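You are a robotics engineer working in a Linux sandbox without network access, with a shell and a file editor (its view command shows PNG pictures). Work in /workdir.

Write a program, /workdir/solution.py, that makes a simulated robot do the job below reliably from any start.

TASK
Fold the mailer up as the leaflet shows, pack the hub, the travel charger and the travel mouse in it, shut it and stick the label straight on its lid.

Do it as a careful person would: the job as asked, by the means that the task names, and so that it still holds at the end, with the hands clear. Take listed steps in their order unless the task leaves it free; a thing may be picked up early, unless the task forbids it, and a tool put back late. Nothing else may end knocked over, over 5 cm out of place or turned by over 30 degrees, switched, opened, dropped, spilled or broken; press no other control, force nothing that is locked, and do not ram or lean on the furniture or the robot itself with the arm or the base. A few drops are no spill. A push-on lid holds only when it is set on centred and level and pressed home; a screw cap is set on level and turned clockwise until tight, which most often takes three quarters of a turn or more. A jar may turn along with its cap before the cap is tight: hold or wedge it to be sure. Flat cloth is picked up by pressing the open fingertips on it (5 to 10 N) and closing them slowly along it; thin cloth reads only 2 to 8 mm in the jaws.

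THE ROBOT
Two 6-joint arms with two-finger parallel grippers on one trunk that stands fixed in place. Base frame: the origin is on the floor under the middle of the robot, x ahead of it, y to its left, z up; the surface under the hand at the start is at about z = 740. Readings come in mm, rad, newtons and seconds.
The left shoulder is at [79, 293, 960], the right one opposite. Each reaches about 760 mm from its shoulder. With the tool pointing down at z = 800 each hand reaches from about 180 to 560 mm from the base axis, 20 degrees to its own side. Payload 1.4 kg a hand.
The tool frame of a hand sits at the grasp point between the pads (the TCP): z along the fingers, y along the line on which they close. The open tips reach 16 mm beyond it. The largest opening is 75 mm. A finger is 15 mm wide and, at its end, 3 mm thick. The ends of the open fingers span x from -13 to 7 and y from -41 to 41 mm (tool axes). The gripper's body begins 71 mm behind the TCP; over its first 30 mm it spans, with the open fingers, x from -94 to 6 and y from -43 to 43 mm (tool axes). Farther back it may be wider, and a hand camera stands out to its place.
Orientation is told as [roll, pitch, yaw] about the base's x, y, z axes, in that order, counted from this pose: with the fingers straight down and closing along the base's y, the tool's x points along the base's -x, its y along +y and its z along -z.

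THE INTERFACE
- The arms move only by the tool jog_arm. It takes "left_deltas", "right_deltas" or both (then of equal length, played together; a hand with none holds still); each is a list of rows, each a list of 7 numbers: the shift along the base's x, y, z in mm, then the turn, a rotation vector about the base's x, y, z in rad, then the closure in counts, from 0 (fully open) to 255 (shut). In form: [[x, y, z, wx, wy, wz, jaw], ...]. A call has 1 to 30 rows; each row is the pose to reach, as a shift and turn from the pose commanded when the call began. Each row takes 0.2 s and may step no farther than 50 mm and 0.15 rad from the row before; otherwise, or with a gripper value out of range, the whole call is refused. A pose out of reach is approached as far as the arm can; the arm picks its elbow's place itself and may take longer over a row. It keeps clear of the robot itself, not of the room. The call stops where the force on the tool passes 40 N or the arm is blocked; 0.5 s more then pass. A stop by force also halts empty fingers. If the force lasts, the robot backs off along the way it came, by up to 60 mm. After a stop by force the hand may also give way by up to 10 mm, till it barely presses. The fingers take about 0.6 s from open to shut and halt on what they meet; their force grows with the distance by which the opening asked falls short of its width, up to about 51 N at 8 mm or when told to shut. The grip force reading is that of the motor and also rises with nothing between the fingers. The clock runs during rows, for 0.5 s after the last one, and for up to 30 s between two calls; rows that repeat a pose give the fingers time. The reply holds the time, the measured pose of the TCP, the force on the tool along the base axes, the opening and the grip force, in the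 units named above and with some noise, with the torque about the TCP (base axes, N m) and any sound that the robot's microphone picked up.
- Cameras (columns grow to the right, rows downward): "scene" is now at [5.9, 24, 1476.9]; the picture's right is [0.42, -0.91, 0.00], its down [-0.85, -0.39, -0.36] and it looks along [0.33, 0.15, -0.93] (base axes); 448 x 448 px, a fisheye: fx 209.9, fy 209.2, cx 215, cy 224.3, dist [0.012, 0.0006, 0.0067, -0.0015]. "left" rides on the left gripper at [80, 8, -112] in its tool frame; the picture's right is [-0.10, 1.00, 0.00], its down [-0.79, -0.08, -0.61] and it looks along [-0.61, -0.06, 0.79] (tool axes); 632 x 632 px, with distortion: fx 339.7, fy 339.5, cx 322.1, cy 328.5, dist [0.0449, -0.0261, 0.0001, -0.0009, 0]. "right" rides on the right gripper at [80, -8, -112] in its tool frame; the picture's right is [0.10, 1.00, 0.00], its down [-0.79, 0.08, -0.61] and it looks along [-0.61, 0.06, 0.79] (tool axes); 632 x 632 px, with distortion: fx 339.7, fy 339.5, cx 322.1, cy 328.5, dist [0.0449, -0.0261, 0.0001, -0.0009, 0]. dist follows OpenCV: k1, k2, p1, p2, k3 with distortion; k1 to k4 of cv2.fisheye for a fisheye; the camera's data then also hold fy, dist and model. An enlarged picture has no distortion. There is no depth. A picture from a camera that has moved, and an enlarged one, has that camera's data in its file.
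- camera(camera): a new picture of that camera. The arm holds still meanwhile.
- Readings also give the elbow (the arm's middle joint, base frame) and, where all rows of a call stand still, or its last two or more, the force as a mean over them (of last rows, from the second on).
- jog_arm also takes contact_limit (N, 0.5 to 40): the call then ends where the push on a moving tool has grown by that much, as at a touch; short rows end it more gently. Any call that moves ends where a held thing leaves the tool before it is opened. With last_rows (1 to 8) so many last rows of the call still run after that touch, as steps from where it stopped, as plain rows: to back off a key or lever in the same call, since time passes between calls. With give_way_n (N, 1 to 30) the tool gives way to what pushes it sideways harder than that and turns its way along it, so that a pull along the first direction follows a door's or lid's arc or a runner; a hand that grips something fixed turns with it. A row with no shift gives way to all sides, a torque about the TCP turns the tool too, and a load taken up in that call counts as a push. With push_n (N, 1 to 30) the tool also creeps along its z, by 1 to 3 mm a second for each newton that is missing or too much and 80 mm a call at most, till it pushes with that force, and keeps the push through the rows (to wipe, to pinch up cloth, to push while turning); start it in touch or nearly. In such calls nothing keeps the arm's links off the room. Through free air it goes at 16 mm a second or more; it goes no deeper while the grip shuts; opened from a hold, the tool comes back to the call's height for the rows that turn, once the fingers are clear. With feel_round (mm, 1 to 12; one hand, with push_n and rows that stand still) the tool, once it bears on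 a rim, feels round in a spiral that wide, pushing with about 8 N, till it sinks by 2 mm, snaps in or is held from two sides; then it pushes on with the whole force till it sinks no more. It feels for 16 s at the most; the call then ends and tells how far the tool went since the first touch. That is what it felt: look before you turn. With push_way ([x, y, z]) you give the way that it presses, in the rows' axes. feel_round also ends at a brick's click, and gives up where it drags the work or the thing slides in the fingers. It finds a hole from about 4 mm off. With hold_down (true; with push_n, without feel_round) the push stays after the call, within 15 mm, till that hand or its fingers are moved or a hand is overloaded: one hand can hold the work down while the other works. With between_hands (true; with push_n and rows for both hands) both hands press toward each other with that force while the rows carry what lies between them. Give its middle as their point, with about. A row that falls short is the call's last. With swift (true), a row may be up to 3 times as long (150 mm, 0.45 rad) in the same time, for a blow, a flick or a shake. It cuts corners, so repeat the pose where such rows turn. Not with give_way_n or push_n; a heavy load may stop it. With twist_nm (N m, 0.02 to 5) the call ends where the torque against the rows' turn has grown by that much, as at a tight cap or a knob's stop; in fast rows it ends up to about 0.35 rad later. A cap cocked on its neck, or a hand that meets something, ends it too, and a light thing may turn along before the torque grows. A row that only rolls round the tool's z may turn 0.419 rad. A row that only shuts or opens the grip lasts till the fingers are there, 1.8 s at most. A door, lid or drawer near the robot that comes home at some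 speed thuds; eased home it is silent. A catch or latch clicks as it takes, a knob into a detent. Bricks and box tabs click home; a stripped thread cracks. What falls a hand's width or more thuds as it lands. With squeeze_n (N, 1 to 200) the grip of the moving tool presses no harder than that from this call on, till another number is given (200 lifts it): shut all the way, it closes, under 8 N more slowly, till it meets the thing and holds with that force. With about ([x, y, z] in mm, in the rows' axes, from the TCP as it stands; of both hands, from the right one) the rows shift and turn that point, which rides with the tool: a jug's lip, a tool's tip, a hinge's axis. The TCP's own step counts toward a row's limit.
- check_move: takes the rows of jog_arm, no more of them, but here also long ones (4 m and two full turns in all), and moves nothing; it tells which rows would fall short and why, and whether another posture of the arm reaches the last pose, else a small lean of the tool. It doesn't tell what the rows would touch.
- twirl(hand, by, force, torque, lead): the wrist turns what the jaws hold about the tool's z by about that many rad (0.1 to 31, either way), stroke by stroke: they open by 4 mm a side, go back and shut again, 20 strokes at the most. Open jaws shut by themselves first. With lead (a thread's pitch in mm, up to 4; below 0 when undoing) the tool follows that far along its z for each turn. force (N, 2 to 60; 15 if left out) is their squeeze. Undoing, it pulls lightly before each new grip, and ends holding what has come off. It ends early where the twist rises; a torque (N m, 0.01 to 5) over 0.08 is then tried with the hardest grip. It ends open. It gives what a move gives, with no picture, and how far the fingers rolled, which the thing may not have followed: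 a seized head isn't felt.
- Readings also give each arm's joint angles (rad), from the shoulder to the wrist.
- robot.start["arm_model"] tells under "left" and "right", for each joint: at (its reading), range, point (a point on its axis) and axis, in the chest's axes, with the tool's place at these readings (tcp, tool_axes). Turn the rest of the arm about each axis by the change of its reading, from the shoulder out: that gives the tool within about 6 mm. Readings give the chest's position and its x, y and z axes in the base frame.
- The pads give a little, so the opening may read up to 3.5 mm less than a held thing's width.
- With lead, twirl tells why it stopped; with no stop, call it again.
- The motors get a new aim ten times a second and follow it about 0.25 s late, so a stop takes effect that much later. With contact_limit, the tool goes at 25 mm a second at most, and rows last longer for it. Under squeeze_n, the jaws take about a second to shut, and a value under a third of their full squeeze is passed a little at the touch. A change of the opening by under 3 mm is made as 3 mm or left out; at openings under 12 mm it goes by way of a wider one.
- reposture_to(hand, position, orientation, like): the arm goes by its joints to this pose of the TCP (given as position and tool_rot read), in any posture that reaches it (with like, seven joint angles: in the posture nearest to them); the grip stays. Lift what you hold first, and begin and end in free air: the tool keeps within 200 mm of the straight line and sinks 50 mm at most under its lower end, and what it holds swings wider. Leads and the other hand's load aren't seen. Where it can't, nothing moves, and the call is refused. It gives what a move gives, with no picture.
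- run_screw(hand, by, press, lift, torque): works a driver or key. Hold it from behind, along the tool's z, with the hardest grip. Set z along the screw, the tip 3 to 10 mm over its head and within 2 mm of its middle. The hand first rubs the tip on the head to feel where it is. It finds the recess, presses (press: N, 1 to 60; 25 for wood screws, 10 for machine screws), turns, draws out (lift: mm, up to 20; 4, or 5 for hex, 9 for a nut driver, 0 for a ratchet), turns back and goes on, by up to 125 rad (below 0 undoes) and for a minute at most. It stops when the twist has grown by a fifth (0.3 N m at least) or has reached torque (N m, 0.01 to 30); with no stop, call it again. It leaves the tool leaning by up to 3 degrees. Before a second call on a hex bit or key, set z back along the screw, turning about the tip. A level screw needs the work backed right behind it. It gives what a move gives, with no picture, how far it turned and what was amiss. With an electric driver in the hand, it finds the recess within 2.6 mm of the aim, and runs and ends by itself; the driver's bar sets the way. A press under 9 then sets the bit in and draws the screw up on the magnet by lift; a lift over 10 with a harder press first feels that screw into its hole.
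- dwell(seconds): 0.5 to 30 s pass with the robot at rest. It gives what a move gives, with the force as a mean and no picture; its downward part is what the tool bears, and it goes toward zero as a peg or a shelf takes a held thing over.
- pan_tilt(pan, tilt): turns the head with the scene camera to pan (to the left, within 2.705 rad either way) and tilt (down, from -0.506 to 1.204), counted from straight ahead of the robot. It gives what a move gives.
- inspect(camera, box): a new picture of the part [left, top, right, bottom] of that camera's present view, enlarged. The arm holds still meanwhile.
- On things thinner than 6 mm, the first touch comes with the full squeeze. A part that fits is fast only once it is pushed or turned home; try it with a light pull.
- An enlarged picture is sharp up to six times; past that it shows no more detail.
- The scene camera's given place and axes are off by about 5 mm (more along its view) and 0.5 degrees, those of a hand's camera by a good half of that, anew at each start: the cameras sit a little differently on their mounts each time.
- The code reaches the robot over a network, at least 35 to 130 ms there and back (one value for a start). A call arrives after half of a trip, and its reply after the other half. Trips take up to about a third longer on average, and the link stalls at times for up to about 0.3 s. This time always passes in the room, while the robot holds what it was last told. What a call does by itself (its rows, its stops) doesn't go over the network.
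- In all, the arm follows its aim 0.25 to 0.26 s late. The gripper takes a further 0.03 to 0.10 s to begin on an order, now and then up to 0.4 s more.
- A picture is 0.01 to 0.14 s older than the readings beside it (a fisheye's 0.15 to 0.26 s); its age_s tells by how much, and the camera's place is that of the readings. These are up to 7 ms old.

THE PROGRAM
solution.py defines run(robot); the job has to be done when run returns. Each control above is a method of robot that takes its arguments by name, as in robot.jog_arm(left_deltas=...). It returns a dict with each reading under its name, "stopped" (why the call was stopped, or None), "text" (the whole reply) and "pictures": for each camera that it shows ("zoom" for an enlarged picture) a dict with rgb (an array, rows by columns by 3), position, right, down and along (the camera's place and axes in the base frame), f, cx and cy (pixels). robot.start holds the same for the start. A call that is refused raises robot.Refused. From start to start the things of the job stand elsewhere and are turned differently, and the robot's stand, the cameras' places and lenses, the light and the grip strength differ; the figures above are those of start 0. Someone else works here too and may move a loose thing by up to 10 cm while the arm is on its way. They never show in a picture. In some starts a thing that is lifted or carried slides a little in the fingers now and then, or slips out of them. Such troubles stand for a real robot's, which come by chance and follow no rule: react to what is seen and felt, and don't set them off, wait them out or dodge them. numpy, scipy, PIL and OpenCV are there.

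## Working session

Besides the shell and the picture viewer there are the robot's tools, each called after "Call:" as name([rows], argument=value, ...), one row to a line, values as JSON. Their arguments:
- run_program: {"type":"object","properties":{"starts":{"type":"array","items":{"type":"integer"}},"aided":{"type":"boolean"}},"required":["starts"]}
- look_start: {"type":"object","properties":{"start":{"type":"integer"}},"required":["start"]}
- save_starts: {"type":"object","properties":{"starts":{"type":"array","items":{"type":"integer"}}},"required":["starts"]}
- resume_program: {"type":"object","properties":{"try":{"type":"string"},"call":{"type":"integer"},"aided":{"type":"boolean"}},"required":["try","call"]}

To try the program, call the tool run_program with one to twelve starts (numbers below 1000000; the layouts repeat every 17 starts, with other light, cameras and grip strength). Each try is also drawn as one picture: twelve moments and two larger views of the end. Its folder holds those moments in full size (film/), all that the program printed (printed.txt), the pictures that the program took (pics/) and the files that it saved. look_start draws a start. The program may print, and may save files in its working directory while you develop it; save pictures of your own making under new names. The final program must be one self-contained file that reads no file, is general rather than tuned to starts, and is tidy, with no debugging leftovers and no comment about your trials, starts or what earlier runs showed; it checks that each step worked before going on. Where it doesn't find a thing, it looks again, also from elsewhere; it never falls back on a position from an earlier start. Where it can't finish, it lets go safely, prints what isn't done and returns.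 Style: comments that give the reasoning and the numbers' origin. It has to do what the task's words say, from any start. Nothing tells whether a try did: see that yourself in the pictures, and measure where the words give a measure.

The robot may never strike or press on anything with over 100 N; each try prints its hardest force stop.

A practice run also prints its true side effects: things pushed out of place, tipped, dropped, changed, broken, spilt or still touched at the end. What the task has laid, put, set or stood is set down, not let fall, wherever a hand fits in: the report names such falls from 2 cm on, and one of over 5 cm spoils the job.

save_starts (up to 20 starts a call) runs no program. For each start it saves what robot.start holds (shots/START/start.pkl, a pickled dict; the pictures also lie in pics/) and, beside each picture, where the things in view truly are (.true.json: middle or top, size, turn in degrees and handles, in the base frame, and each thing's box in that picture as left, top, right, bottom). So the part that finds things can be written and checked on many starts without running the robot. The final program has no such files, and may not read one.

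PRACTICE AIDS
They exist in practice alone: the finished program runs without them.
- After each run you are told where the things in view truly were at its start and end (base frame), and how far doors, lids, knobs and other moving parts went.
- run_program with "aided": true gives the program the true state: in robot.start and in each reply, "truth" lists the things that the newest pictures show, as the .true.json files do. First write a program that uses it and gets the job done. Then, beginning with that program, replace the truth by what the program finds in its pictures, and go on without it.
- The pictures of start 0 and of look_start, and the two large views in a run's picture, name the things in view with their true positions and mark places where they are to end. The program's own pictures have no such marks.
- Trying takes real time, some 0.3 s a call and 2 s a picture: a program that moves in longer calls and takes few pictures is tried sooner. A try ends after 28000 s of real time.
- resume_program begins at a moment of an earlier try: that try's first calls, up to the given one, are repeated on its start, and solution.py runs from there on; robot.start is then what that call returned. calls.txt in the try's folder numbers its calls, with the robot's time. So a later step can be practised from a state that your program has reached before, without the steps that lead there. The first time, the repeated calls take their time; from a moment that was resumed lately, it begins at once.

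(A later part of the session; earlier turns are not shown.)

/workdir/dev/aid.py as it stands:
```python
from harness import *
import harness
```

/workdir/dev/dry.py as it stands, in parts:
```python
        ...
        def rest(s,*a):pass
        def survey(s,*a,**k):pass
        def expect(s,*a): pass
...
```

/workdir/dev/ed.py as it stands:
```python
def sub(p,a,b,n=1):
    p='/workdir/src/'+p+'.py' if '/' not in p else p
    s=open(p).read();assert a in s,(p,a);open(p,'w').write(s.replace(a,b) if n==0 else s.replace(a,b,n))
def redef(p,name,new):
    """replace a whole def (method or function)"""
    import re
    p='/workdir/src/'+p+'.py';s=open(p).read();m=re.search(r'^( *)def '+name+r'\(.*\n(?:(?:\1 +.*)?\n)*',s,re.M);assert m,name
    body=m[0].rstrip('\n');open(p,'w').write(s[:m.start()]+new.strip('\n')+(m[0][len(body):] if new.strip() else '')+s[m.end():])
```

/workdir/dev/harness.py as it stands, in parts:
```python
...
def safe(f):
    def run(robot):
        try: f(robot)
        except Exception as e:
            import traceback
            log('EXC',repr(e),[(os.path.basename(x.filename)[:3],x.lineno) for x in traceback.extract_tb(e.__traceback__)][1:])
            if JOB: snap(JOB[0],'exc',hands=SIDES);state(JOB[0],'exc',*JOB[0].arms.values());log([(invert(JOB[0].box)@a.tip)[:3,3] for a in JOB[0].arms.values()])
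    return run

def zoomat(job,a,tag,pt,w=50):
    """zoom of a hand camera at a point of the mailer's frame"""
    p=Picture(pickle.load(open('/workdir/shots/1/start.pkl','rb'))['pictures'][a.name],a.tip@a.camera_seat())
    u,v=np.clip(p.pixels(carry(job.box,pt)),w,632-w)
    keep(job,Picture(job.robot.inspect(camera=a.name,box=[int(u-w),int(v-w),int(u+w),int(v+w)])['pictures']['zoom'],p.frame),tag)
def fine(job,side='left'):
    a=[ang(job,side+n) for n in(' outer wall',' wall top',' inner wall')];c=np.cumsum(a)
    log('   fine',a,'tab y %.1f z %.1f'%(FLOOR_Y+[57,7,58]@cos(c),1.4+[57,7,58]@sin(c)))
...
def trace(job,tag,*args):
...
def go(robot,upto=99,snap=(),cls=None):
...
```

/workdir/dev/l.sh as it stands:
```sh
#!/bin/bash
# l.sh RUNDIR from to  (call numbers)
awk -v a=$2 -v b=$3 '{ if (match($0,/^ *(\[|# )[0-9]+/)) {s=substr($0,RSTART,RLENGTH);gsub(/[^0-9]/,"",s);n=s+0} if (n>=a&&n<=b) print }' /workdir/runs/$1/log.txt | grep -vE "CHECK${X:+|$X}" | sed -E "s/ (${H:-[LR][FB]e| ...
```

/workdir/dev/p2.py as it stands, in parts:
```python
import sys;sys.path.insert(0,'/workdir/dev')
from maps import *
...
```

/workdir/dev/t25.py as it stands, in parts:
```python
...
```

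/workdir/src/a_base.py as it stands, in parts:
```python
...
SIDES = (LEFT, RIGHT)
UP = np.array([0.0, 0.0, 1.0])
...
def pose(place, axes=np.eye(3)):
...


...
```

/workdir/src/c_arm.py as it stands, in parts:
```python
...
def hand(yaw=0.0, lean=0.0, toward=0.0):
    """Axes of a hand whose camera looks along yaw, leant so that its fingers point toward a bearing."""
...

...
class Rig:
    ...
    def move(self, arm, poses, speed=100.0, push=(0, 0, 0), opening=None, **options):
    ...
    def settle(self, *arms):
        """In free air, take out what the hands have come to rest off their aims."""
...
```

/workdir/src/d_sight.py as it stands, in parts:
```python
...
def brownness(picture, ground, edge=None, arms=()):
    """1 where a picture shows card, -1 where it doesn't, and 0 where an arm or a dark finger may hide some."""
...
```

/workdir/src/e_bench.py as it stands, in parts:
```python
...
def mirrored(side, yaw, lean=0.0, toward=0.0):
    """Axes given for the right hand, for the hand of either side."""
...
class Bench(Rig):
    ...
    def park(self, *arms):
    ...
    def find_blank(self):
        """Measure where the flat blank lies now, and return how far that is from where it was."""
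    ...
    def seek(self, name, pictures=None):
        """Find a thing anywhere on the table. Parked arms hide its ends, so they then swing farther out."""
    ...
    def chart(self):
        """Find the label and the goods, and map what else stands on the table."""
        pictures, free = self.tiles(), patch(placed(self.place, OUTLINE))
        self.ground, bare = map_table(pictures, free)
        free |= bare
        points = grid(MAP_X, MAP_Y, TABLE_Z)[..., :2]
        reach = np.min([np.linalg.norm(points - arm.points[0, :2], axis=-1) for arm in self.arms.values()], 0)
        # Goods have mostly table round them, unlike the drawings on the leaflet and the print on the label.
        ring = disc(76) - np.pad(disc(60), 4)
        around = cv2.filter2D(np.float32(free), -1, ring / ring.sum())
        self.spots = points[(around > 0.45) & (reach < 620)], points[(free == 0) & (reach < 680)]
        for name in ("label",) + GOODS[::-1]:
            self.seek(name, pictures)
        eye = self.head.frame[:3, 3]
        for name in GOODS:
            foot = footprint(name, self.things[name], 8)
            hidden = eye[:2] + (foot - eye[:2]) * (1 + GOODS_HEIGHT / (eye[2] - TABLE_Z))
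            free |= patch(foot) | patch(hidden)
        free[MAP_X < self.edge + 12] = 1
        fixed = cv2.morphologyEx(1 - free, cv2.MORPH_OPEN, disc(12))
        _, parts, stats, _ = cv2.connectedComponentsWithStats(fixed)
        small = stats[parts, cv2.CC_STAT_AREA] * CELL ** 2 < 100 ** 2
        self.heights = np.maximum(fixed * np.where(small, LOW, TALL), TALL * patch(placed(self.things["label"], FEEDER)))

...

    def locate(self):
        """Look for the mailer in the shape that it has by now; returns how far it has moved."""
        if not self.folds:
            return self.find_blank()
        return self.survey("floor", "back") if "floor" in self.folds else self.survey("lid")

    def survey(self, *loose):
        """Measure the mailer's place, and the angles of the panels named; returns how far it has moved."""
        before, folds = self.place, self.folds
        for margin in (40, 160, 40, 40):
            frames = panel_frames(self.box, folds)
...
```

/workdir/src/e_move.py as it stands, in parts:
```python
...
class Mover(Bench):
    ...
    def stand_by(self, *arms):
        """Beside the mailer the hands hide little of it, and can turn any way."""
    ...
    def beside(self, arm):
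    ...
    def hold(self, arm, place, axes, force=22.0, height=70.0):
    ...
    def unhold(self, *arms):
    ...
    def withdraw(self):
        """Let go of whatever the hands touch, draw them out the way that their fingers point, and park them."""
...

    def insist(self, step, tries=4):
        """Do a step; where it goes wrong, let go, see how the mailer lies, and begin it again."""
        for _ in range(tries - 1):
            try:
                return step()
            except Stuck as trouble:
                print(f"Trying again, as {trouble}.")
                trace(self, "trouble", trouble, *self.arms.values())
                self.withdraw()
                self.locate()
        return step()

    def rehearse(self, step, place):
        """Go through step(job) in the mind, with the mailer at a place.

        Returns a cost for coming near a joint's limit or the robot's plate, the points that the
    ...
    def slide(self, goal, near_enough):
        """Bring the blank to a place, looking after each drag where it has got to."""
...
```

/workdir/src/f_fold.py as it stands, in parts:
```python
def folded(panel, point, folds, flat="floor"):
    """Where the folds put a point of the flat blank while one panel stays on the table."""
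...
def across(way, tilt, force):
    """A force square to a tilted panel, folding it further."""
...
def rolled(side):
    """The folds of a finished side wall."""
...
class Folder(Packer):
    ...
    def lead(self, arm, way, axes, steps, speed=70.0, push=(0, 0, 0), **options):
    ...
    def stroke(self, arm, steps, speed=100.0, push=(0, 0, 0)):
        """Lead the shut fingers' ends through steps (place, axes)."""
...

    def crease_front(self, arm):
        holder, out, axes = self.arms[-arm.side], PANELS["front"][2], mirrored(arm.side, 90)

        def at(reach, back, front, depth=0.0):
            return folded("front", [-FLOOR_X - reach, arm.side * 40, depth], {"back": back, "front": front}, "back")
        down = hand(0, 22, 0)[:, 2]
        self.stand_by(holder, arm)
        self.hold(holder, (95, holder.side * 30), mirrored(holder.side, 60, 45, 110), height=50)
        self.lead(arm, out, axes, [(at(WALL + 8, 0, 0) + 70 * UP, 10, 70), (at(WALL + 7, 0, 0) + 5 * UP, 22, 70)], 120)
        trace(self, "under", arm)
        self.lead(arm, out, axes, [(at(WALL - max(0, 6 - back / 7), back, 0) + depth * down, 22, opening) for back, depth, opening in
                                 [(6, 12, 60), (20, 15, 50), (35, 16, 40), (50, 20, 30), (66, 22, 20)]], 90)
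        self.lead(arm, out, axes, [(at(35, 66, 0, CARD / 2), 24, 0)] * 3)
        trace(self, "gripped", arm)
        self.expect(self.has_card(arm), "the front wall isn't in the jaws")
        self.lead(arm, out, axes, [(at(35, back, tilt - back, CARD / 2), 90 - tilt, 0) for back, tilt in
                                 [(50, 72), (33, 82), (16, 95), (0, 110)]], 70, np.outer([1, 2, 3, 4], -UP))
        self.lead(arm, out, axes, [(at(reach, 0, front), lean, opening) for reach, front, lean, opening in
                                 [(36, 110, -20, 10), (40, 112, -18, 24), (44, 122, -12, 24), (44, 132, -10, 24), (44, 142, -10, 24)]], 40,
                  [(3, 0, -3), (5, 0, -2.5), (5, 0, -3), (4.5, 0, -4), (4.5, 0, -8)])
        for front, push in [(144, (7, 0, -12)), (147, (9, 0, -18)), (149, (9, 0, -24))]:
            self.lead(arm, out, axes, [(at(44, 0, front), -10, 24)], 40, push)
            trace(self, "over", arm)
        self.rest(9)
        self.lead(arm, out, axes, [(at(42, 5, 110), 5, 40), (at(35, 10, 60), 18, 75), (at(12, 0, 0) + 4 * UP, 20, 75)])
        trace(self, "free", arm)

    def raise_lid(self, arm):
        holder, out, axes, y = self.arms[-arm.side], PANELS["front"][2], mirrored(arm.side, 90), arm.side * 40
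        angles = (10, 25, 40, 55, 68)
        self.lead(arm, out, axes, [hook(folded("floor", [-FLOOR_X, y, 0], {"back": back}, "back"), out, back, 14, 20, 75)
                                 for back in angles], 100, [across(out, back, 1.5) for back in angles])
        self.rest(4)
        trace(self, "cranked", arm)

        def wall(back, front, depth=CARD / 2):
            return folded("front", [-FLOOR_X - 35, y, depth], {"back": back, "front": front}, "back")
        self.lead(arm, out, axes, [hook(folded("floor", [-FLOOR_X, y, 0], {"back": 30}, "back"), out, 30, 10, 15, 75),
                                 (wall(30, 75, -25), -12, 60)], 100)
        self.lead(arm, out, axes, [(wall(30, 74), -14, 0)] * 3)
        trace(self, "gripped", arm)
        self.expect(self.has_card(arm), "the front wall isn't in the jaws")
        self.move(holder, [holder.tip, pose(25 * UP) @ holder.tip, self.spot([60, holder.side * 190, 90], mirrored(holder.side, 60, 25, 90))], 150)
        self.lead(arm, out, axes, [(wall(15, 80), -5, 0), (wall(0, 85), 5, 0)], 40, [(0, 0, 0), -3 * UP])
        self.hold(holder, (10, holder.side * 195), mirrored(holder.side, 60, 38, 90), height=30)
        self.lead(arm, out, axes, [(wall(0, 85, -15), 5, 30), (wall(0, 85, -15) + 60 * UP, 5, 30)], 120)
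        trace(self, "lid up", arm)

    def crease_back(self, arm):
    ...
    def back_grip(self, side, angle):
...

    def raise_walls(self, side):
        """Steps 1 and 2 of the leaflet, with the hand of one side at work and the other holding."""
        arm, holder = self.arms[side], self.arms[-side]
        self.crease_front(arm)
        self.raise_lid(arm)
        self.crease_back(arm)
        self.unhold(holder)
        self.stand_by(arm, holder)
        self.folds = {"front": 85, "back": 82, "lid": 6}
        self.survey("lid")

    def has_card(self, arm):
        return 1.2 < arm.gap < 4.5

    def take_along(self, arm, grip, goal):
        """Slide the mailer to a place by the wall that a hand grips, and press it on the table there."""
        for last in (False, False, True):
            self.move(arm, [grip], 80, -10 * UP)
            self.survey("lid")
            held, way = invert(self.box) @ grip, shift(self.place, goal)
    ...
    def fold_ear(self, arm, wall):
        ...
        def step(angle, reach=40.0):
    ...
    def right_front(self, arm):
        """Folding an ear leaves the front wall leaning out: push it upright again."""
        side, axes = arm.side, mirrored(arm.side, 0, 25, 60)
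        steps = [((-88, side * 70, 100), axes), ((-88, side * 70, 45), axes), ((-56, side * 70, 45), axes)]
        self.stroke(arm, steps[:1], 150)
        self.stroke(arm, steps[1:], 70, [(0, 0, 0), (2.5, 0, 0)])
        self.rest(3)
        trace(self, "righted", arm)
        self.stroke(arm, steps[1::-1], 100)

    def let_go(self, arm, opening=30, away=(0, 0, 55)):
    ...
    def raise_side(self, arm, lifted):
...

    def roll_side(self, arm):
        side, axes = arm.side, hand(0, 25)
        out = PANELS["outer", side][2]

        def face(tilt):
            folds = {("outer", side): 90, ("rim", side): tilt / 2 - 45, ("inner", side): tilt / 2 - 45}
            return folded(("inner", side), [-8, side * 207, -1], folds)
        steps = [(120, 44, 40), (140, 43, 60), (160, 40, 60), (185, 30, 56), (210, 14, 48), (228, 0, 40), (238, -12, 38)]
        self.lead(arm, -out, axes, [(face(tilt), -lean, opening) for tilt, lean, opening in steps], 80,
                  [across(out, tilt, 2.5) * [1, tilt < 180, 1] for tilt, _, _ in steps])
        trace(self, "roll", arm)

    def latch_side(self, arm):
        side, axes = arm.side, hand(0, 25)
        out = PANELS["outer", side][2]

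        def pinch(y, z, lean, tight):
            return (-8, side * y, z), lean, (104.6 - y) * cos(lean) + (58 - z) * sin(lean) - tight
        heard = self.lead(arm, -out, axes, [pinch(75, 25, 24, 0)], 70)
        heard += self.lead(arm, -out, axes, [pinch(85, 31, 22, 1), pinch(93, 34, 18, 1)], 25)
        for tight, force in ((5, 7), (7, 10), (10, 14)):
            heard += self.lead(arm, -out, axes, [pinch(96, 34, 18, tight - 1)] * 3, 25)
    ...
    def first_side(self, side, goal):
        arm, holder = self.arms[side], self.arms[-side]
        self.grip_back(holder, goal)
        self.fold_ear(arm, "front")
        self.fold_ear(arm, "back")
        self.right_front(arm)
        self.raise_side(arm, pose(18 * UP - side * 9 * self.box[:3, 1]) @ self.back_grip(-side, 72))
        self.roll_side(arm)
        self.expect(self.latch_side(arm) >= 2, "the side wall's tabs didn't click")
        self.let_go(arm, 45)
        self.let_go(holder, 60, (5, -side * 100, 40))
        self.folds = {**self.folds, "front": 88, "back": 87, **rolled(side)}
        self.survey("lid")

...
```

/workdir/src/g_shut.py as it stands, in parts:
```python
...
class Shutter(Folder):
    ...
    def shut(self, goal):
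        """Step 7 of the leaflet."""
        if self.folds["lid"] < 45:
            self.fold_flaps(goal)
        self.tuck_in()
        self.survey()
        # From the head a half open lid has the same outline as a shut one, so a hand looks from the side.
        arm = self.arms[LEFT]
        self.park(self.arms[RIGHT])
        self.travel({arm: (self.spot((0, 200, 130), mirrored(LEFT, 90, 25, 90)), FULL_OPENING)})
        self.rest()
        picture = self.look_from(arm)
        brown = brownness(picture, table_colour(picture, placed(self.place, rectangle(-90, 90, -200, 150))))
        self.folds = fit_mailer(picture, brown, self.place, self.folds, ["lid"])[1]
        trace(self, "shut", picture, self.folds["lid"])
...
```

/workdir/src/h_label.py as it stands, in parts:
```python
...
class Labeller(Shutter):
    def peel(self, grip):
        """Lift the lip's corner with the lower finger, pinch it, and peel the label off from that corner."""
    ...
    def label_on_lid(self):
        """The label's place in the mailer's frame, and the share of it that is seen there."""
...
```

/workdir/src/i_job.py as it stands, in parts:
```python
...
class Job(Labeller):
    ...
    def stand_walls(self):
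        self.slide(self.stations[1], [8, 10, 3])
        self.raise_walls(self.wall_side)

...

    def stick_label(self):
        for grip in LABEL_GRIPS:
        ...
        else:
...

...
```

```bash
cd /workdir; python3 - <<'EOF'
import sys;sys.path.insert(0,'/workdir/dev')
from ed import *
sub('e_bench','free[MAP_X < self.edge + 12] = 1','free[MAP_X < max(self.edge + 12, 200)] = 1      # up to 200 the robot\'s plate hides the table')
EOF
grep -n -E "back gripped|lifted|raised|roll:|trouble" runs/086_start9/log.txt | tr -s ' ' | cut -c1-200 | head -9; echo; grep -h "lifted" runs/08[126]_*/log.txt | sed -E 's/ ([LR][FB]e|lid|[LR]w|tuck)=[-0-9]+//g; s/ Lo=90| Ro=90| [LR]t=[789].| [LR]i=(8.|9.|10.)//g; s/lifted: box//' | tr -s ' ' | paste - - | cut -c1-170; cat src/h_label.py
```

```text
49:[303] back gripped: box 353,-44,742 h-5 B=86 F~83 RFe=-1 Rw=-2 lid=7 | r off [-1.7 -0.1 -4.6] F [-1 0 8] g2.3
53:[316] lifted: box 356,-42,764 h-5 TILT 5 B=71 Rw=-2 lid=6
54:[319] raised: box 353,-45,742 h-5 B=86 F~82 LBe=88 LFe=88 Li=6 Lo=82 Lt=7 Lw=-2 Rw=-2
55:[320] roll: box 353,-45,741 h-5 B=86 F~84 LBe=90 LFe=90 Li=58 Lo=90 Lt=91 Lw=-2 Rw=-2 | l off [ 1.2 -0.9 -2.5] F [ 1 -2 1] g36.2
64:[344] trouble the side wall's tabs didn't click: box 353,-46,742 h-5 B=86 F~84 LBe=90 LFe=90 Li=102 Lo=90 Lt=77 Lw=-2 Rw=-2 | l off [-0.5 0.1 -3.1] F [ 0 0 -1] g45.5 | r off [-1.7 -0.7 -4.2] F [-1 
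68:[359] back gripped: box 357,-44,742 h-5 B=86 F=84 RFe=-1 Rw=-1 lid=6 tuck=1 | r off [ 0.2 0.7 -4.2] F [-1 -1 9] g2.3
72:[372] lifted: box 361,-41,777 h-5 TILT 12 B=83 F=91 RFe=-1 Rw=-2 lid=6
73:[375] raised: box 356,-46,742 h-6 B=86 F~91 LBe=90 LFe=90 Li=101 Lo=90 Lt=78 Lw=-1 Rw=-2
74:[376] roll: box 356,-46,742 h-6 B=86 F=90 LBe=90 LFe=90 Li=101 Lo=90 Lt=78 Rw=-2 | l off [-1.8 0.1 -2.1] F [-2 3 1] g38.9

[216] 335,109,765 h9 TILT 5 B=71	[250] 352,-6,756 h0 TILT 4 B~88 F=90
[276] 383,-36,765 h0 TILT 4 B=71	[311] 389,-30,755 h-25 TILT 4 B~88 F=90
[213] 346,-47,762 h-15 TILT 4 B=71	[248] 345,-14,757 h0 TILT 4 B~88 F=90
[200] 369,6,765 h5 TILT 5 B=71	[232] 368,1,756 h5 TILT 4 B~89 F=90
[259] 360,1,763 h-5 TILT 4 B=71	[294] 353,-7,755 h11 TILT 4 B~88 F=90
[348] 358,-1,764 h-1 TILT 4 B=71	[380] 353,-10,754 h0 TILT 4 B~88 F=90
[305] 342,1,762 h1 TILT 4 B=71	[341] 340,-3,755 h1 TILT 4 B~89 F=91
[257] 358,-16,763 h0 TILT 4 B=71	[300] 373,-49,755 h-11 TILT 3 B~88 F=90
[309] 353,-7,760 h-4 TILT 4 B=71	[347] 360,16,757 h10 TILT 4 B~88 F=90
[316] 356,-42,764 h-5 TILT 5 B=71	[372] 361,-41,777 h-5 TILT 12 B=83 F=91
[411] 351,-9,755 h0 TILT 3 B~88 F=90	


# ---------------------------------------------------------------- the label
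# Its frame lies under its middle, with x from its free lip toward the feeder's back.

LIP = -15.0                         # from here forward the label stands out from the feeder
LABEL_Y = -21.0                     # the leaflet draws it this far right of the lid's middle
LID_Z = 57.5
# Ways to hold the lip: the corner (the fingers' slanting edges point away from the label), the turn of
# the hand within the plane of its pads, and the lean of that plane from upright. Plainest first.
LABEL_GRIPS = sorted(((corner, skew, lean) for corner in SIDES for skew in range(-30, 46, 15) for lean in (55, 50, 45)),
                     key=lambda grip: 10 * (grip[0] != LEFT) + abs(grip[1]) + 4 * (55 - grip[2]))


def pinch(grip, x, y, z, roll=0.0, opening=0.0):
    """The pose, in the label's frame, of a hand whose lower fingertip is at a place; y counts toward its corner."""
    corner, skew, lean = grip
    return pose(np.array([x, corner * y, z]) + opening / 2 * np.array([cos(lean), 0, sin(lean)]),
                about([1, 0, 0], corner * roll) @ about([0, -1, 0], lean) @ hand(90 * corner, skew, 90))


class Labeller(Shutter):
    def peel(self, grip):
        """Lift the lip's corner with the lower finger, pinch it, and peel the label off from that corner."""
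        arm, lean = self.arms[RIGHT], grip[2]

        def at(*step):
            return on_table(*self.things["label"]) @ pinch(grip, *step)
        self.travel({arm: (at(-70, 41, 125, 0, 26), FULL_OPENING)})
        self.move(arm, [at(-65, 41, 100, 0, 26)] * 2)
        self.expect(self.sight(arm, "label") < 20, "the label isn't where it was")
        self.move(arm, [at(-65, 41, 100, 0, 26), at(-62, 41, 66, 0, 26)], 100, opening=26)
        self.settle(arm)
        self.move(arm, [at(-38, 41, 66, 0, 26), at(-33, 41, 77, 0, 20), at(-28, 41, 83, 0, 6)], 40, opening=[26, 20, 6])
        x, z = LIP - 15 * sin(lean), 75 + 15 * cos(lean)
        self.move(arm, [at(x, 41, z)] * 2, opening=0, squeeze_n=7)
        trace(self, "pinched", arm)
        self.move(arm, [at(x + ahead, y, z + up, roll) for up, ahead, y, roll in [
            (8, 2, 41, 5), (18, 5, 38, 10), (30, 8, 32, 14), (42, 10, 24, 17), (56, 12, 15, 20), (75, 12, 5, 20),
            (100, 10, 0, 10)]], 40)
        trace(self, "peeled", arm)

    def label_on_lid(self):
        """The label's place in the mailer's frame, and the share of it that is seen there."""
        picture = self.look(carry(self.box, grid([-90, 90], [-130, 130], LID_Z)).reshape(-1, 3))
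        sheet = grid(np.arange(-44.5, 45), np.arange(-50, 51), LID_Z).reshape(-1, 3)

        def seen(image, x):
            points = np.c_[placed(x * [1, 1, 0.5] + [0, LABEL_Y, 0], sheet), sheet[:, 2]]
            return np.nan_to_num(picture.sample(image, carry(self.box, points)), nan=-1)
        # In blue the label is lighter than the table by 0.45 and than the card by 1. Its print is closed over.
        blue = cv2.morphologyEx(picture.logs()[..., 2], cv2.MORPH_CLOSE, np.ones((15, 15)))
        white = np.clip((blue - np.percentile(seen(blue, np.zeros(3)), 80) + 0.3) / 0.1, -1, 1).astype(np.float32)
        x = climb(lambda x: seen(white, x).sum(), np.eye(3))
        trace(self, "label", picture, x * [1, 1, 0.5], np.mean(seen(white, x) > 0))
        return x * [1, 1, 0.5] + [0, LABEL_Y, 0], np.mean(seen(white, x) > 0)

    def lay(self, grip):
        """Set the hanging label's far edge on the lid, lower it like a flap, and shift it till it lies straight."""
        arm, lean, goal = self.arms[RIGHT], grip[2], np.array([0, LABEL_Y, 0])

        def at(slope, roll=0.0, above=0.0):
            return self.box @ pose(goal + (LID_Z + above) * UP) @ pinch(
                grip, 45.5 - 60.7 * cos(slope) - 15 * sin(lean), 41, 60.7 * sin(slope) + 15 * cos(lean), roll)
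        self.move(arm, [at(49, -6, 50), at(49, -6, 15)], 120)
        self.settle(arm)
        self.move(arm, [at(45, -5), at(30, -2), at(7)], 30)
        self.straighten(arm, goal)
        trace(self, "laid", arm)

    def straighten(self, arm, goal):
        """Peeling turns the label in the jaws. It doesn't stick before it is pressed, so it can still be shifted."""
        for _ in range(5):
            place, seen = self.label_on_lid()
            self.expect(seen > 0.5, "the label isn't on the lid")
            if np.all(abs(place - goal) < [2.5, 4, 1.1]):
                return
            fix = pose(goal) @ invert(pose(place * [1, 1, 0], about(UP, place[2])))
            self.move(arm, [self.box @ fix @ invert(self.box) @ arm.aim] * 2, 30)

    def stick(self):
        """Pin the label with the other hand, let go of it, and press it on all over."""
        arm, pinner, axes = self.arms[RIGHT], self.arms[LEFT], mirrored(LEFT, 70, 35, 105)
        self.stroke(pinner, [((30, 120, 130), axes), ((25, LABEL_Y, 90), axes), ((22, LABEL_Y, 68), axes)], 150)
        self.settle(pinner)
        self.stroke(pinner, [((22, LABEL_Y, LID_Z), axes)], 30, -3 * UP)
        self.move(arm, [arm.aim, arm.aim @ pose([0, 0, -30])], 40, opening=9, squeeze_n=200)
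        trace(self, "out", arm, pinner)
        self.move(arm, [pose(10 * UP - 180 * self.box[:3, 1]) @ arm.aim, self.beside(arm)], 150)
        self.unhold(pinner)
        for x, ys in ((0, (0, -20, -41, 20, 41)), (30, range(41, -42, -20)), (-28, range(-41, 42, 20))):
            for y in ys:
                dab = [((x, LABEL_Y + y, LID_Z + z), axes) for z in (22 if x < 0 else 10, 0, 0, 10)]
                self.stroke(pinner, dab, 100, np.outer([0, 0, -5, 0], UP))
        self.let_go(pinner, 0, (0, 50, 30))
        trace(self, "stuck")
```

```bash
cd /workdir; H='[LR][FB]e|[LR]w|Lo' W=150 dev/l.sh 086_start9 305 390 | sed -E 's/box [-0-9,]+ h[-0-9]+//'; grep -h -E "righted|roll:" runs/086_*/log.txt | sed -E 's/ ([LR][FB]e|lid|[LR][wo]|tuck)=[-0-9]+//g; s/box [-0-9,]+ h[-0-9]+//' | tr -s ' ' | cut -c1-100 | paste - - - | cut -c1-250
```

```text
[306] ear over:  B=86 F=79 | l off [-3.7 -0.5 -1.5] F [1 1 0] g0.0
[310] ear over:  B=87 F~78 | l off [ 1.3 -0.9 0.1] F [-2 2 1] g0.0
[313] righted:  B=87 F=92 lid=6 | l off [-7.3 -1.4 2. ] F [-7 5 13] g0.0
[316] lifted:  TILT 5 B=71 lid=6
[319] raised:  B=86 F~82 Li=6 Lt=7
[320] roll:  B=86 F~84 Li=58 Lt=91 | l off [ 1.2 -0.9 -2.5] F [ 1 -2 1] g36.2
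 # 322 stopped in row 5 (left hand): the held thing left the tool; the commanded pose is now the measured one
[326] squeezed:  B=86 F~84 Li=111 Lt=69 | l off [-0. -0.5 -0.8] F [0 1 4] g15.1
[329] down:  B=86 F~84 Li=103 Lt=77 | l off [-0.8 -0.5 -2.2] F [ 0 6 11] g24.3
[331] squeezed:  B=86 F~84 Li=105 Lt=75 | l off [-0.9 1.2 -1. ] F [-2 6 4] g15.1
[334] down:  B=86 F~84 Li=102 Lt=78 | l off [-3.6 -0.3 -3. ] F [-1 10 15] g23.9
[336] squeezed:  B=86 F~84 Li=106 Lt=74 | l off [-1.2 2.4 0.3] F [-3 7 6] g14.8
[339] down:  B=86 F~84 Li=102 Lt=78 | l off [-4.5 0.5 -2.4] F [-1 7 22] g23.6
[341] pressed:  B=86 F~84 Li=102 Lt=77 | l off [-0.5 0.1 -3.1] F [ 0 0 -1] g45.5
[344] trouble the side wall's tabs didn't click:  B=86 F~84 Li=102 Lt=77 | l off [-0.5 0.1 -3.1] F [ 0 0 -1] g45.5 | r off [-1.7 -0
[351] survey [353. -50. -5.2] err[ 2. -1.2 -0.2] 0.83 lid:14 |  B~86 F~84 lid=6 tuck=1
[356] survey [353. -42.5 -5.2] err[ 1. -1.7 -0.2] 0.83 lid:13 |  B=86 F=84 lid=6 tuck=1
[359] survey [357. -48. -5.2] err[ 1. -1.2 -0.2] 0.83 lid:13 |  B=86 F=84 lid=6 tuck=1
[359] back gripped:  B=86 F=84 lid=6 tuck=1 | r off [ 0.2 0.7 -4.2] F [-1 -1 9] g2.3
[362] ear over:  B=88 F~84 Li=102 Lt=78 | l off [ -2.9 26. -20.2] F [ 2 14 2] g0.0
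[366] ear over:  B=87 F~84 Li=101 Lt=78 | l off [ 0.6 29.7 -19.6] F [ 0 15 3] g0.0
[369] righted:  B=87 F=91 Li=101 Lt=78 | l off [-9.8 -0.2 1.2] F [-7 5 12] g0.0
[372] lifted:  TILT 12 B=83 F=91 lid=6
[375] raised:  B=86 F~91 Li=101 Lt=78
[376] roll:  B=86 F=90 Li=101 Lt=78 | l off [-1.8 0.1 -2.1] F [-2 3 1] g38.9
[379] squeezed:  B=86 F~84 Li=106 Lt=74 | l off [-2.3 -1.1 -1. ] F [0 1 5] g15.3
[382] down:  B=86 F~84 Li=102 Lt=78 | l off [-2.5 -0.8 -2.3] F [ 0 6 12] g24.1
[384] squeezed:  B=86 F~84 Li=107 Lt=74 | l off [-1.7 1. -0.5] F [-2 5 5] g14.8
 # 385 heard: click, click
[387] down:  B=86 F~84 Li=101 Lt=79 | l off [-3.7 -0.1 -2.7] F [ 0 3 18] g23.9
[388] pressed:  TILT 1 B=87 F~88 Li=100 Lt=79 | l off [-2.8 -0.6 -2.7] F [ 2 -2 0] g45.2
[345] righted: B=87 F=92 | l off [-7.1 -0.7 0.5] F [-7 4 11] g0.0	[352] roll: B~87 F~86 Li=47 Lt=98 | l off [ 0.5 -3.7 -0.7] F [-1 1 2] g36.5	[384] roll: B~89 F=90 Li=99 Lt=80 Ri=44 Rt=99 | r off [ 0.4 0.7 -0.1] F [-1 0 2] g38.0
[302] righted: B=87 F=92 | l off [-3.4 -1.6 1.7] F [-5 3 8] g0.0	[309] roll: B=86 F~87 Li=51 Lt=99 | l off [-0.8 -1.3 -0.9] F [0 5 5] g33.6	[345] roll: B~89 F=90 Li=99 Lt=80 Ri=43 Rt=99 | r off [1.1 3.7 0.8] F [-3 -2 4] g38.0
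[254] righted: B=86 F=92 | r off [-4.8 1.5 3.3] F [-6 -4 12] g0.0	[261] roll: B=87 F~86 Ri=45 Rt=98 | r off [1.7 2.7 2.2] F [-1 -2 2] g36.7	[304] roll: B~89 F=90 Li=47 Lt=99 Ri=100 Rt=79 | l off [ 3.7 -2.2 -2.6] F [-1 2 2] g37.6
[306] righted: B=87 F=92 | l off [-3.3 -0. 1.7] F [-5 4 8] g0.0	[313] roll: B~86 F=86 Li=47 Lt=98 | l off [ 0.5 -4.1 0.1] F [0 1 3] g37.4	[351] roll: B~89 F=90 Li=99 Lt=80 Ri=42 Rt=99 | r off [0.8 3. 1.4] F [-1 -1 1] g37.7
[313] righted: B=87 F=92 | l off [-7.3 -1.4 2. ] F [-7 5 13] g0.0	[320] roll: B=86 F~84 Li=58 Lt=91 | l off [ 1.2 -0.9 -2.5] F [ 1 -2 1] g36.2	[369] righted: B=87 F=91 Li=101 Lt=78 | l off [-9.8 -0.2 1.2] F [-7 5 12] g0.0
[376] roll: B=86 F=90 Li=101 Lt=78 | l off [-1.8 0.1 -2.1] F [-2 3 1] g38.9	[415] roll: B~89 F=90 Li=100 Lt=79 Ri=45 Rt=98 | r off [1.9 5.9 1. ] F [-2 -1 2] g38.0	
```

```bash
cd /workdir; for r in runs/08[26]_*; do echo -n "${r:5} "; grep -E "\] over:|back over|back gripped|roll:" $r/log.txt | head -6 | sed -E 's/ ([LR][B]e|lid|[LR][woit]|tuck)=[-0-9]+//g; s/box [-0-9,]+ h[-0-9]+//; s/^\[[0-9]+\]//; s/ g[0-9.]+$//' | awk 'NR==1||NR==2{sub(/\|.*/,"");gsub(/ [LR]Fe=[-0-9]+/,"")} NR>3{sub(/\|.*/,"");gsub(/ [LR]Fe=[-0-9]+/,"")} {printf "%s",$0}' | tr -s ' ' | cut -c1-220; echo; done
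```

```text
082_start0 
082_start1  over: B~0 F=135 over: B~0 F=138 over: B~0 F=140 LFe=-7 | l off [-8.3 3.8 -7. ] F [-6 -4 15] back over: B~138 F~84 back gripped: B=86 F~84 roll: B=86 F~86 

082_start2  over: B~0 F=136 over: B~0 F=139 over: B~0 F=141 RFe=-8 | r off [-8. -2.8 -6.3] F [-7 2 14] back over: B~138 F~85 back gripped: B=86 F~85 roll: B=86 F=86 

082_start3 
082_start5 
082_start8 
086_start0  over: B~0 F=136 over: B~0 F=139 over: B~0 F=141 RFe=-8 | r off [-6.4 -1.4 -5.7] F [-6 1 14] back over: B~138 F~85 back gripped: B=86 F~85 back gripped: B=87 F=84 

086_start10  over: B~0 F=136 over: B~0 F=139 over: B~0 F=141 RFe=-9 | r off [-6.5 -0.7 -4.5] F [-7 1 15] back over: B~138 F~85 back gripped: B=87 F~85 roll: B=86 F~87 

086_start11  over: TILT 1 B=1 F=136 over: B~0 F=138 over: B~0 F=141 LFe=-7 | l off [-10.4 2.2 -8.1] F [-5 -3 14] back over: B~138 F=85 back gripped: B=86 F~85 roll: B=87 F~86 

086_start12 
086_start13  over: B~0 F=135 over: B~0 F=138 over: B~0 F=141 LFe=-8 | l off [-4.7 3.2 -4.5] F [-5 -1 16]

086_start14 
086_start15  over: TILT 4 B=4 F=133 over: TILT 1 B=1 F=136 over: B~0 F=138 RFe=-3 | r off [-12.3 -1.9 -8.1] F [-9 -2 8]

086_start16 
086_start3  over: B~0 F=136 over: B~0 F=140 over: B~0 F=142 RFe=-9 | r off [-6.4 0.3 -6.4] F [-10 1 15] back over: B~138 F~85 back gripped: TILT 1 B=87 F~85 roll: B~86 F=86 

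086_start9  over: TILT 2 B=2 F=134 over: B~0 F=136 over: B~0 F=139 RFe=-4 | r off [-8.7 -3.9 -7.2] F [-9 0 9] back over: B~138 F~83 back gripped: B=86 F~83 roll: B=86 F~84 
```

```bash
cd /workdir; grep -h -E "pinched|peeled" runs/08[126]_*/log.txt | sed -E 's/: box.*\|//' | tr -s ' ' | paste - - ; cat > dev/p1.py <<'EOF'
import sys;sys.path.insert(0,'/workdir/dev')
from ed import *
redef('f_fold','crease_front','''
    def crease_front(self, arm):
        """With the back wall held down the floor stands off the table, and a finger gets under the front wall."""
        out, axes = PANELS["front"][2], mirrored(arm.side, 90)

        def at(reach, back, front, depth=0.0):
            return folded("front", [-FLOOR_X - reach, arm.side * 40, depth], {"back": back, "front": front}, "back")
        down = hand(0, 22, 0)[:, 2]
        self.lead(arm, out, axes, [(at(WALL + 8, 0, 0) + 70 * UP, 10, 70), (at(WALL + 7, 0, 0) + 5 * UP, 22, 70)], 120)
        trace(self, "under", arm)
        self.lead(arm, out, axes, [(at(WALL - max(0, 6 - back / 7), back, 0) + depth * down, 22, opening) for back, depth, opening in
                                 [(6, 12, 60), (20, 15, 50), (35, 16, 40), (50, 18, 30), (66, 19, 20)]], 90)
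        self.lead(arm, out, axes, [(at(38, 66, 0, CARD / 2), 24, 0)] * 3)
        trace(self, "gripped", arm)
        self.expect(self.has_card(arm), "the front wall isn't in the jaws")
        self.lead(arm, out, axes, [(at(38, back, tilt - back, CARD / 2), 90 - tilt, 0) for back, tilt in
                                 [(50, 72), (33, 82), (16, 95), (0, 110)]], 70, np.outer([1, 2, 3, 4], -UP))
        self.folds = {**self.folds, "front": 80}
        self.lead(arm, out, axes, [(at(reach, 0, front), lean, opening) for reach, front, lean, opening in
                                 [(39, 110, -20, 10), (41, 112, -18, 24), (43, 122, -12, 24), (43, 132, -10, 24), (43, 142, -10, 24)]], 40,
                  [(3, 0, -3), (5, 0, -2.5), (5, 0, -3), (4.5, 0, -4), (4.5, 0, -8)])
        # It must rest at 85 degrees or more, or its ears keep the side walls from latching. Beyond 136 degrees
        # they bear on the flat side walls, which takes this much force, counted from where the finger truly is.
        for push in [(6, 0, -14), (8, 0, -21), (8, 0, -24)]:
            self.move(arm, [pose(-self.lag(arm) * UP) @ arm.aim], 40, self.box[:3, :3] @ push)
            trace(self, "over", arm)
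        self.rest(9)
        self.lead(arm, out, axes, [(at(42, 5, 110), 5, 40), (at(35, 10, 60), 18, 75)])
        trace(self, "free", arm)
''')
sub('f_fold','''        angles = (10, 25, 40, 55, 68)
''','''        angles = (10, 25, 40, 55, 68)
        self.lead(arm, out, axes, [((-72, y, 90), 10, 75), ((-72, y, 50), 18, 75), ((-68.5, y, 4), 20, 75)], 110)
''')
sub('f_fold','''        self.hold(holder, (10, holder.side * 195), mirrored(holder.side, 60, 38, 90), height=30)
''','''        self.folds = {"front": 85, "back": 22}
        self.hold_side(holder)
''')
sub('f_fold','''    def raise_lid(self''','''    def hold_side(self, arm):
        self.hold(arm, (10, arm.side * 195), mirrored(arm.side, 60, 38, 90), height=30)

    def raise_lid(self''')
redef('f_fold','raise_walls','''
    def raise_walls(self, side):
        """Steps 1 and 2 of the leaflet, with the hand of one side at work and the other holding."""
        arm, holder = self.arms[side], self.arms[-side]
        self.stand_by(holder, arm)
        if "floor" in self.folds or not self.folds:
            self.hold(holder, (95, -side * 30), mirrored(-side, 60, 45, 110), height=50)
            if "front" not in self.folds:
                self.crease_front(arm)
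            self.raise_lid(arm)
        else:
            self.hold_side(holder)
        self.crease_back(arm)
        self.unhold(holder)
        self.stand_by(arm, holder)
        self.folds = {"front": 85, "back": 82, "lid": 6}
        self.survey("lid")
        self.expect(self.folds["lid"] > -15, "the back wall doesn't stand")
''')
sub('f_fold','((-56, side * 70, 45), axes)]','((-59, side * 70, 45), axes)]')
sub('f_fold','[(0, 0, 0), (2.5, 0, 0)]','[(0, 0, 0), (2, 0, 0)]')
redef('f_fold','roll_side','''
    def roll_side(self, arm):
        """Roll the inner leaf over with the upper finger, while the lower one backs the outer wall."""
        side, axes = arm.side, hand(0, 25)
        out = PANELS["outer", side][2]

        def face(tilt):
            folds = {("outer", side): 90, ("rim", side): tilt / 2 - 45, ("inner", side): tilt / 2 - 45}
            return folded(("inner", side), [-8, side * 207, -1], folds)
        steps = [(120, 44, 40), (140, 43, 60), (160, 40, 60), (185, 30, 56), (210, 14, 48), (228, 0, 40), (238, -12, 38)]
        if not self.lies_flat(side):    # a wall that has sprung open again is met from the outside
            steps = steps[2:]
            self.lead(arm, -out, axes, [(face(160) + 45 * out + height * UP, -40, 60) for height in (50, 0)], 150)
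        self.folds = {**self.folds, **rolled(side), ("outer", side): 70, ("rim", side): 60, ("inner", side): 60}
        self.lead(arm, -out, axes, [(face(tilt), -lean, opening) for tilt, lean, opening in steps], 80,
                  [across(out, tilt, 2.5) * [1, tilt < 180, 1] for tilt, _, _ in steps])
        trace(self, "roll", arm)

    def lies_flat(self, side):
        return self.folds.get(("outer", side), 0) < 40
''')
sub('f_fold','''        self.fold_ear(arm, "front")
        self.fold_ear(arm, "back")
        self.right_front(arm)
        self.raise_side(arm, pose(18 * UP - side * 9 * self.box[:3, 1]) @ self.back_grip(-side, 72))
''','''        if self.lies_flat(side):
            self.fold_ear(arm, "front")
            self.fold_ear(arm, "back")
            self.right_front(arm)
            self.raise_side(arm, pose(18 * UP - side * 9 * self.box[:3, 1]) @ self.back_grip(-side, 72))
        else:
            self.right_front(arm)
''')
sub('f_fold','''        self.fold_ear(arm, "front")
        self.fold_ear(arm, "back")
        self.raise_side(arm, pose(14 * UP) @ holder.aim)
''','''        if self.lies_flat(side):
            self.fold_ear(arm, "front")
            self.fold_ear(arm, "back")
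            self.raise_side(arm, pose(14 * UP) @ holder.aim)
''')
redef('e_bench','locate','''
    def locate(self):
        """Look for the mailer in the shape that it has by now; returns how far it has moved."""
        if not self.folds:
            return self.find_blank()
        if self.folds["back"] < 75:
            return self.survey(*{"floor", "back"} & set(self.folds))
        unlatched = [("outer", side) for side in SIDES if 0 < self.folds.get(("inner", side), 0) < 90]
        return self.survey("lid", *unlatched)
'''.replace('*{"floor", "back"} & set(self.folds)','*(name for name in ("floor", "back") if name in self.folds)'))
redef('e_move','insist','''
    def insist(self, step, tries=4):
        """Do a step; where it goes wrong, let go, see how the mailer lies, and begin it again."""
        for _ in range(tries - 1):
            try:
                return step()
            except Stuck as trouble:
                print(f"Trying again, as {trouble}.")
                trace(self, "trouble", trouble, *self.arms.values())
            with suppress(Stuck):
                self.withdraw()
                if self.ground is not None:
                    self.locate()
        return step()
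''')
EOF
python3 dev/p1.py; cat dev/dry.py | head -40; sed -n 1,29p src/a_base.py
```

```text
[493] pinched r off [-0.5 -0.5 0.9] F [1 1 1] g0.4	[496] peeled r off [-0.2 -0.3 -3.3] F [-1 0 -2] g0.4
[412] pinched r off [ 1.3 -0.4 0.4] F [4 0 0] g0.3	[415] peeled r off [ 0.6 -0.2 -1.3] F [-1 0 -1] g0.3
[460] pinched r off [-0. -0.3 -0.2] F [-4 2 5] g0.2	[461] peeled r off [-0.8 0.2 -2.7] F [ 0 -1 -1] g0.2
[556] pinched r off [-0.3 0.1 0.1] F [-5 2 4] g0.3	[557] peeled r off [ 1.1 0.5 -2.3] F [ 0 0 -1] g0.3
[518] pinched r off [ 0.1 -0.1 0.8] F [2 1 0] g0.2	[519] peeled r off [-0.1 1.1 -0.5] F [ 1 -1 -1] g0.2
[588] pinched r off [0.7 1. 0.1] F [0 0 0] g0.2	[589] peeled r off [-0.1 0.7 -1.7] F [ 1 -1 -1] g0.2
"""kinematic dry run of the job code with clearance checks"""
import harness
from model import *
def links(side,q):
    p=ARMS[side].chain(q)[1]
    return np.array([*np.linspace(p[2],p[3],7),(p[3]+p[4])/2,p[4]]),np.array([36]*6+[42,40,42.])
def arm_gap(qs,gaps):
    C={s:np.vstack([v[::3] for v in clouds(s,ARMS[s].tip_at(qs[s]),gaps[s]).values()]) for s in SIDES};S={s:links(s,qs[s]) for s in SIDES}
    T={s:cKDTree(C[s]) for s in SIDES}
    d=[T[1].query(C[-1])[0].min()]+[(T[-s].query(S[s][0])[0]-S[s][1]).min() for s in SIDES]
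    d.append((np.linalg.norm(S[1][0][:,None]-S[-1][0],axis=-1)-S[1][1][:,None]-S[-1][1]).min())
    return min(d)
def where():
    f=sys._getframe()
    while f and (f.f_code.co_name in('where','play','move','lead','stroke','hop','hold','travel','rise') or '/src/' not in f.f_code.co_filename): f=f.f_back
    return f'{f.f_code.co_name}:{f.f_lineno}' if f else ''
def make(cls):
    class Dry(cls):
        edge=250.
        def __init__(s,place,folds={}):
            class R: start=START;n=0;truth=[]
            cls.__init__(s,R());s.place=np.array(place,float);s.folds=dict(folds);s.steps=[];s.where=[]
            for a in s.arms.values(): a.joints=a.goal=a.posture(pose([330,a.side*200,900],hand()))
        def play(s,plans,**o):
            for i in range(max(map(len,plans.values()))):
                for a,p in plans.items(): a.goal,a.push,a.opening=p[min(i,len(p)-1)];a.joints=a.goal;a.gap=a.opening
                s.where.append(where());s.steps.append(({k:a.goal for k,a in s.arms.items()},{k:a.opening for k,a in s.arms.items()},s.box,dict(s.folds)))
            return 'click click'
        def settle(s,*a):pass
        def rest(s,*a):pass
        def survey(s,*a,**k):pass
        def expect(s,*a): pass
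        def allows(s,*a): return True
        def sight(s,*a): return 0
        def holds(s,*a): return True
        def report(s,tag,skip=(),lim=3):
            m={}
            def put(k,v,i):
                if v<m.get(k,(1e9,))[0]: m[k]=(v,i)
            last={}
"""Fold a roll-end mailer, pack three things in it, shut it and label it.

Lengths are mm. Angles are degrees, except joint angles and rotation vectors (rad).
"""
import copy
import re
from collections import namedtuple
from contextlib import suppress

import cv2
import numpy as np
from numpy.lib.stride_tricks import sliding_window_view
from scipy.ndimage import map_coordinates
from scipy.optimize import least_squares
from scipy.spatial.distance import cdist
from scipy.spatial.transform import Rotation

TABLE_Z = 740.0
LEFT, RIGHT = 1, -1                 # a side is the sign of y on that side
SIDES = (LEFT, RIGHT)
UP = np.array([0.0, 0.0, 1.0])


class Stuck(Exception):
    """A step did not work, nor did trying it again."""


# ---------------------------------------------------------------- geometry
```

```bash
cd /workdir; cat > dev/p1.py <<'EOF'
import sys;sys.path.insert(0,'/workdir/dev')
from ed import *
sub('h_label','''        trace(self, "label", picture, x * [1, 1, 0.5], np.mean(seen(white, x) > 0))
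        return x * [1, 1, 0.5] + [0, LABEL_Y, 0], np.mean(seen(white, x) > 0)
''','''        share = np.mean((seen(white, x) > 0) & (seen(brownness(picture, self.ground), x) <= 0))
        trace(self, "label", picture, x * [1, 1, 0.5], share)
        return x * [1, 1, 0.5] + [0, LABEL_Y, 0], share
''')
redef('h_label','stick','''
    def pin(self):
        """Hold the label down with the other hand while the fingers are drawn out from under its corner."""
        arm, pinner = self.arms[RIGHT], self.arms[LEFT]
        self.stroke(pinner, [(place, PRESSING) for place in ((30, 120, 130), (25, LABEL_Y, 90), (22, LABEL_Y, 68))], 150)
        self.settle(pinner)
        self.stroke(pinner, [((22, LABEL_Y, LID_Z), PRESSING)], 30, -3 * UP)
        self.move(arm, [arm.aim, arm.aim @ pose([0, 0, -30])], 40, opening=9, squeeze_n=200)
        trace(self, "out", arm, pinner)
        self.move(arm, [pose(10 * UP - 180 * self.box[:3, 1]) @ arm.aim, self.beside(arm)], 150)
        self.unhold(pinner)

    def press_on(self):
        """Dab the label on all over, from its middle out; a wiping finger would drag it."""
        arm = self.arms[LEFT]
        for x, ys in ((0, (0, -20, -41, 20, 41)), (30, range(41, -42, -20)), (-28, range(-41, 42, 20))):
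            for y in ys:
                dab = [((x, LABEL_Y + y, LID_Z + z), PRESSING) for z in (22 if x < 0 else 10, 0, 0, 10)]
                self.stroke(arm, dab, 100, np.outer([0, 0, -5, 0], UP))
        self.let_go(arm, 0, (0, 50, 30))
        trace(self, "stuck")

    def fetch_label(self, grip):
        self.peel(grip)
        self.lay(grip)
        self.pin()

    def stick_label(self):
        """Step 8 of the leaflet."""
        self.park(*self.arms.values())
        self.survey()
        fetched = self.label_on_lid()[1] > 0.5
        if not fetched:
            self.seek("label")
        self.stand_by(self.arms[LEFT])
        if not fetched:
            grips = (grip for grip in LABEL_GRIPS if self.rehearse(lambda job: job.fetch_label(grip), self.place)[0] < 90)
            self.expect(grip := next(grips, None), "the label is out of reach")
            trace(self, "note", grip)
            self.fetch_label(grip)
        self.press_on()
        self.survey()
        place, seen = self.label_on_lid()
        self.expect(seen > 0.7 and abs(place[2]) < 4, "the label isn't straight on the lid")
'''.replace('self.expect(grip := next(grips, None), "the label is out of reach")','grip = next(grips, None)\n            self.expect(grip, "the label is out of reach")'))
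sub('h_label','''

def pinch(''','''PRESSING = mirrored(LEFT, 70, 35, 105)      # axes of the hand that presses it on


def pinch(''')
sub('h_label','''        self.move(arm, [at(49, -6, 50), at(49, -6, 15)], 120)
''','''        self.survey()
        self.move(arm, [at(49, -6, 50), at(49, -6, 15)], 120)
''')
redef('i_job','stick_label','')
sub('i_job','''        self.slide(self.stations[1], [8, 10, 3])
''','''        if "front" not in self.folds:
            self.slide(self.stations[1], [8, 10, 3])
''')
sub('e_bench','points[(free == 0) & (reach < 680)]','points[reach < 680]')
open('/workdir/src/i_job.py','a').write('''

def run(robot):
    job = Job(robot)
    steps = job.steps()
    for done, (_, step) in enumerate(steps):
        try:
            job.insist(step)
        except (Stuck, robot.Refused) as trouble:
            with suppress(Stuck, robot.Refused):
                job.withdraw()
            print(f"Stopped, as {trouble}. Not done: {', '.join(name for name, _ in steps[done:])}.")
            return
    print("The mailer is folded, packed, shut and labelled.")
''')
EOF
python3 dev/p1.py; sed -n '/^def find_thing/,/^def map_table/p' src/d_sight.py; cat > solution.py <<'EOF'
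import sys;sys.path.insert(0,'/workdir/dev')
from aid import *
TRIES[0]=3
@safe
def run(robot): go(robot,snap={'tipped'})
EOF
cd dev;  (python3 t25.py /workdir/dev/a.png 12 &  python3 t25.py /workdir/dev/b.png 5; wait) 2>&1 | tr -s ' ' | cut -c1-220; cd ..
```

```text
def find_thing(picture, ground, look, spots, lenience=1.0):
    """The best likeness of a thing at or near the spots (x, y) in a picture, and its place."""
    image = (colours(picture) - ground).astype(np.float32)
    spread = lenience * ([0.3, 0.15, 0.07] + np.abs(look[5]) / 4)
    # Only spots of its colour are tried, and only those with an edge in every direction.
    rough = cv2.morphologyEx(image[..., 0], cv2.MORPH_GRADIENT, np.ones((5, 5)))
    tops = np.c_[spots, np.full(len(spots), TABLE_Z + look[3])][:, None]
    tops = tops[np.all(abs(picture.sample(cv2.blur(image, (9, 9)), tops)[:, 0] - look[5]) < spread, -1)]
    rays = np.arange(12, look[0] * 0.75, 2)[:, None] * [[[cos(a), sin(a), 0]] for a in range(0, 360, 60)]
    edged = picture.sample(rough, tops[:, None] + rays).max(-1) > 0.05
    spots = tops[edged.sum(1) >= 5, 0, :2]
    best = (0.0, None)
    if not len(spots):
        return best
    places = np.array([np.c_[spots, np.full(len(spots), heading)] for heading in range(-90, 90, 9)])
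    scores = np.concatenate([likeness(picture, image, look, spread, row, 4.0) for row in places])
    around = np.mgrid[-2:3, -2:3, -2:3].reshape(3, -1).T
    for place in places.reshape(-1, 3)[np.argsort(-scores)[:4]]:
        for step, probe in ((2.5, 2.5), (1.0, 1.5), (0.4, 1.2)):
            scores = likeness(picture, image, look, spread, place + step * around, probe)
            place = place + step * around[scores.argmax()]
        if scores.max() > best[0]:
            best = (scores.max(), place)
    return best


def map_table(pictures, blank):
12 -1 1 (1234.00,[184.5 -10. 0. ]) (172.00,[375. -40. 0.]) (67.00,[375. -40. 0.]) (65.00,[355. -10. 5.]) (15.00,[355. -10. 5.]) 25s
 edge 146.0 side -1 lever 13
 travel mouse 0 0.0 left (20, 0, 0) [536. 184. 26.3]
 travel charger inf 4.0 right (0, 0, 0) [ 268. -380. -61.]
 hub 0 0.0 left (20, 0, 0) [396. 316. -37.3]
5 -1 -1 (234.00,[232.5 -10. 0. ]) (229.00,[335. 90. -5.]) (182.00,[355. 120. 5.]) (50.00,[355. -10. 0.]) (0.00,[355. -10. 0.]) 34s
 edge 194.0 side 1 lever 30
 travel mouse 0 0.0 left (20, 0, 0) [512. 468. -19.6]
 hub 0 0.0 left (20, 0, 0) [396. 444. 63.2]
```

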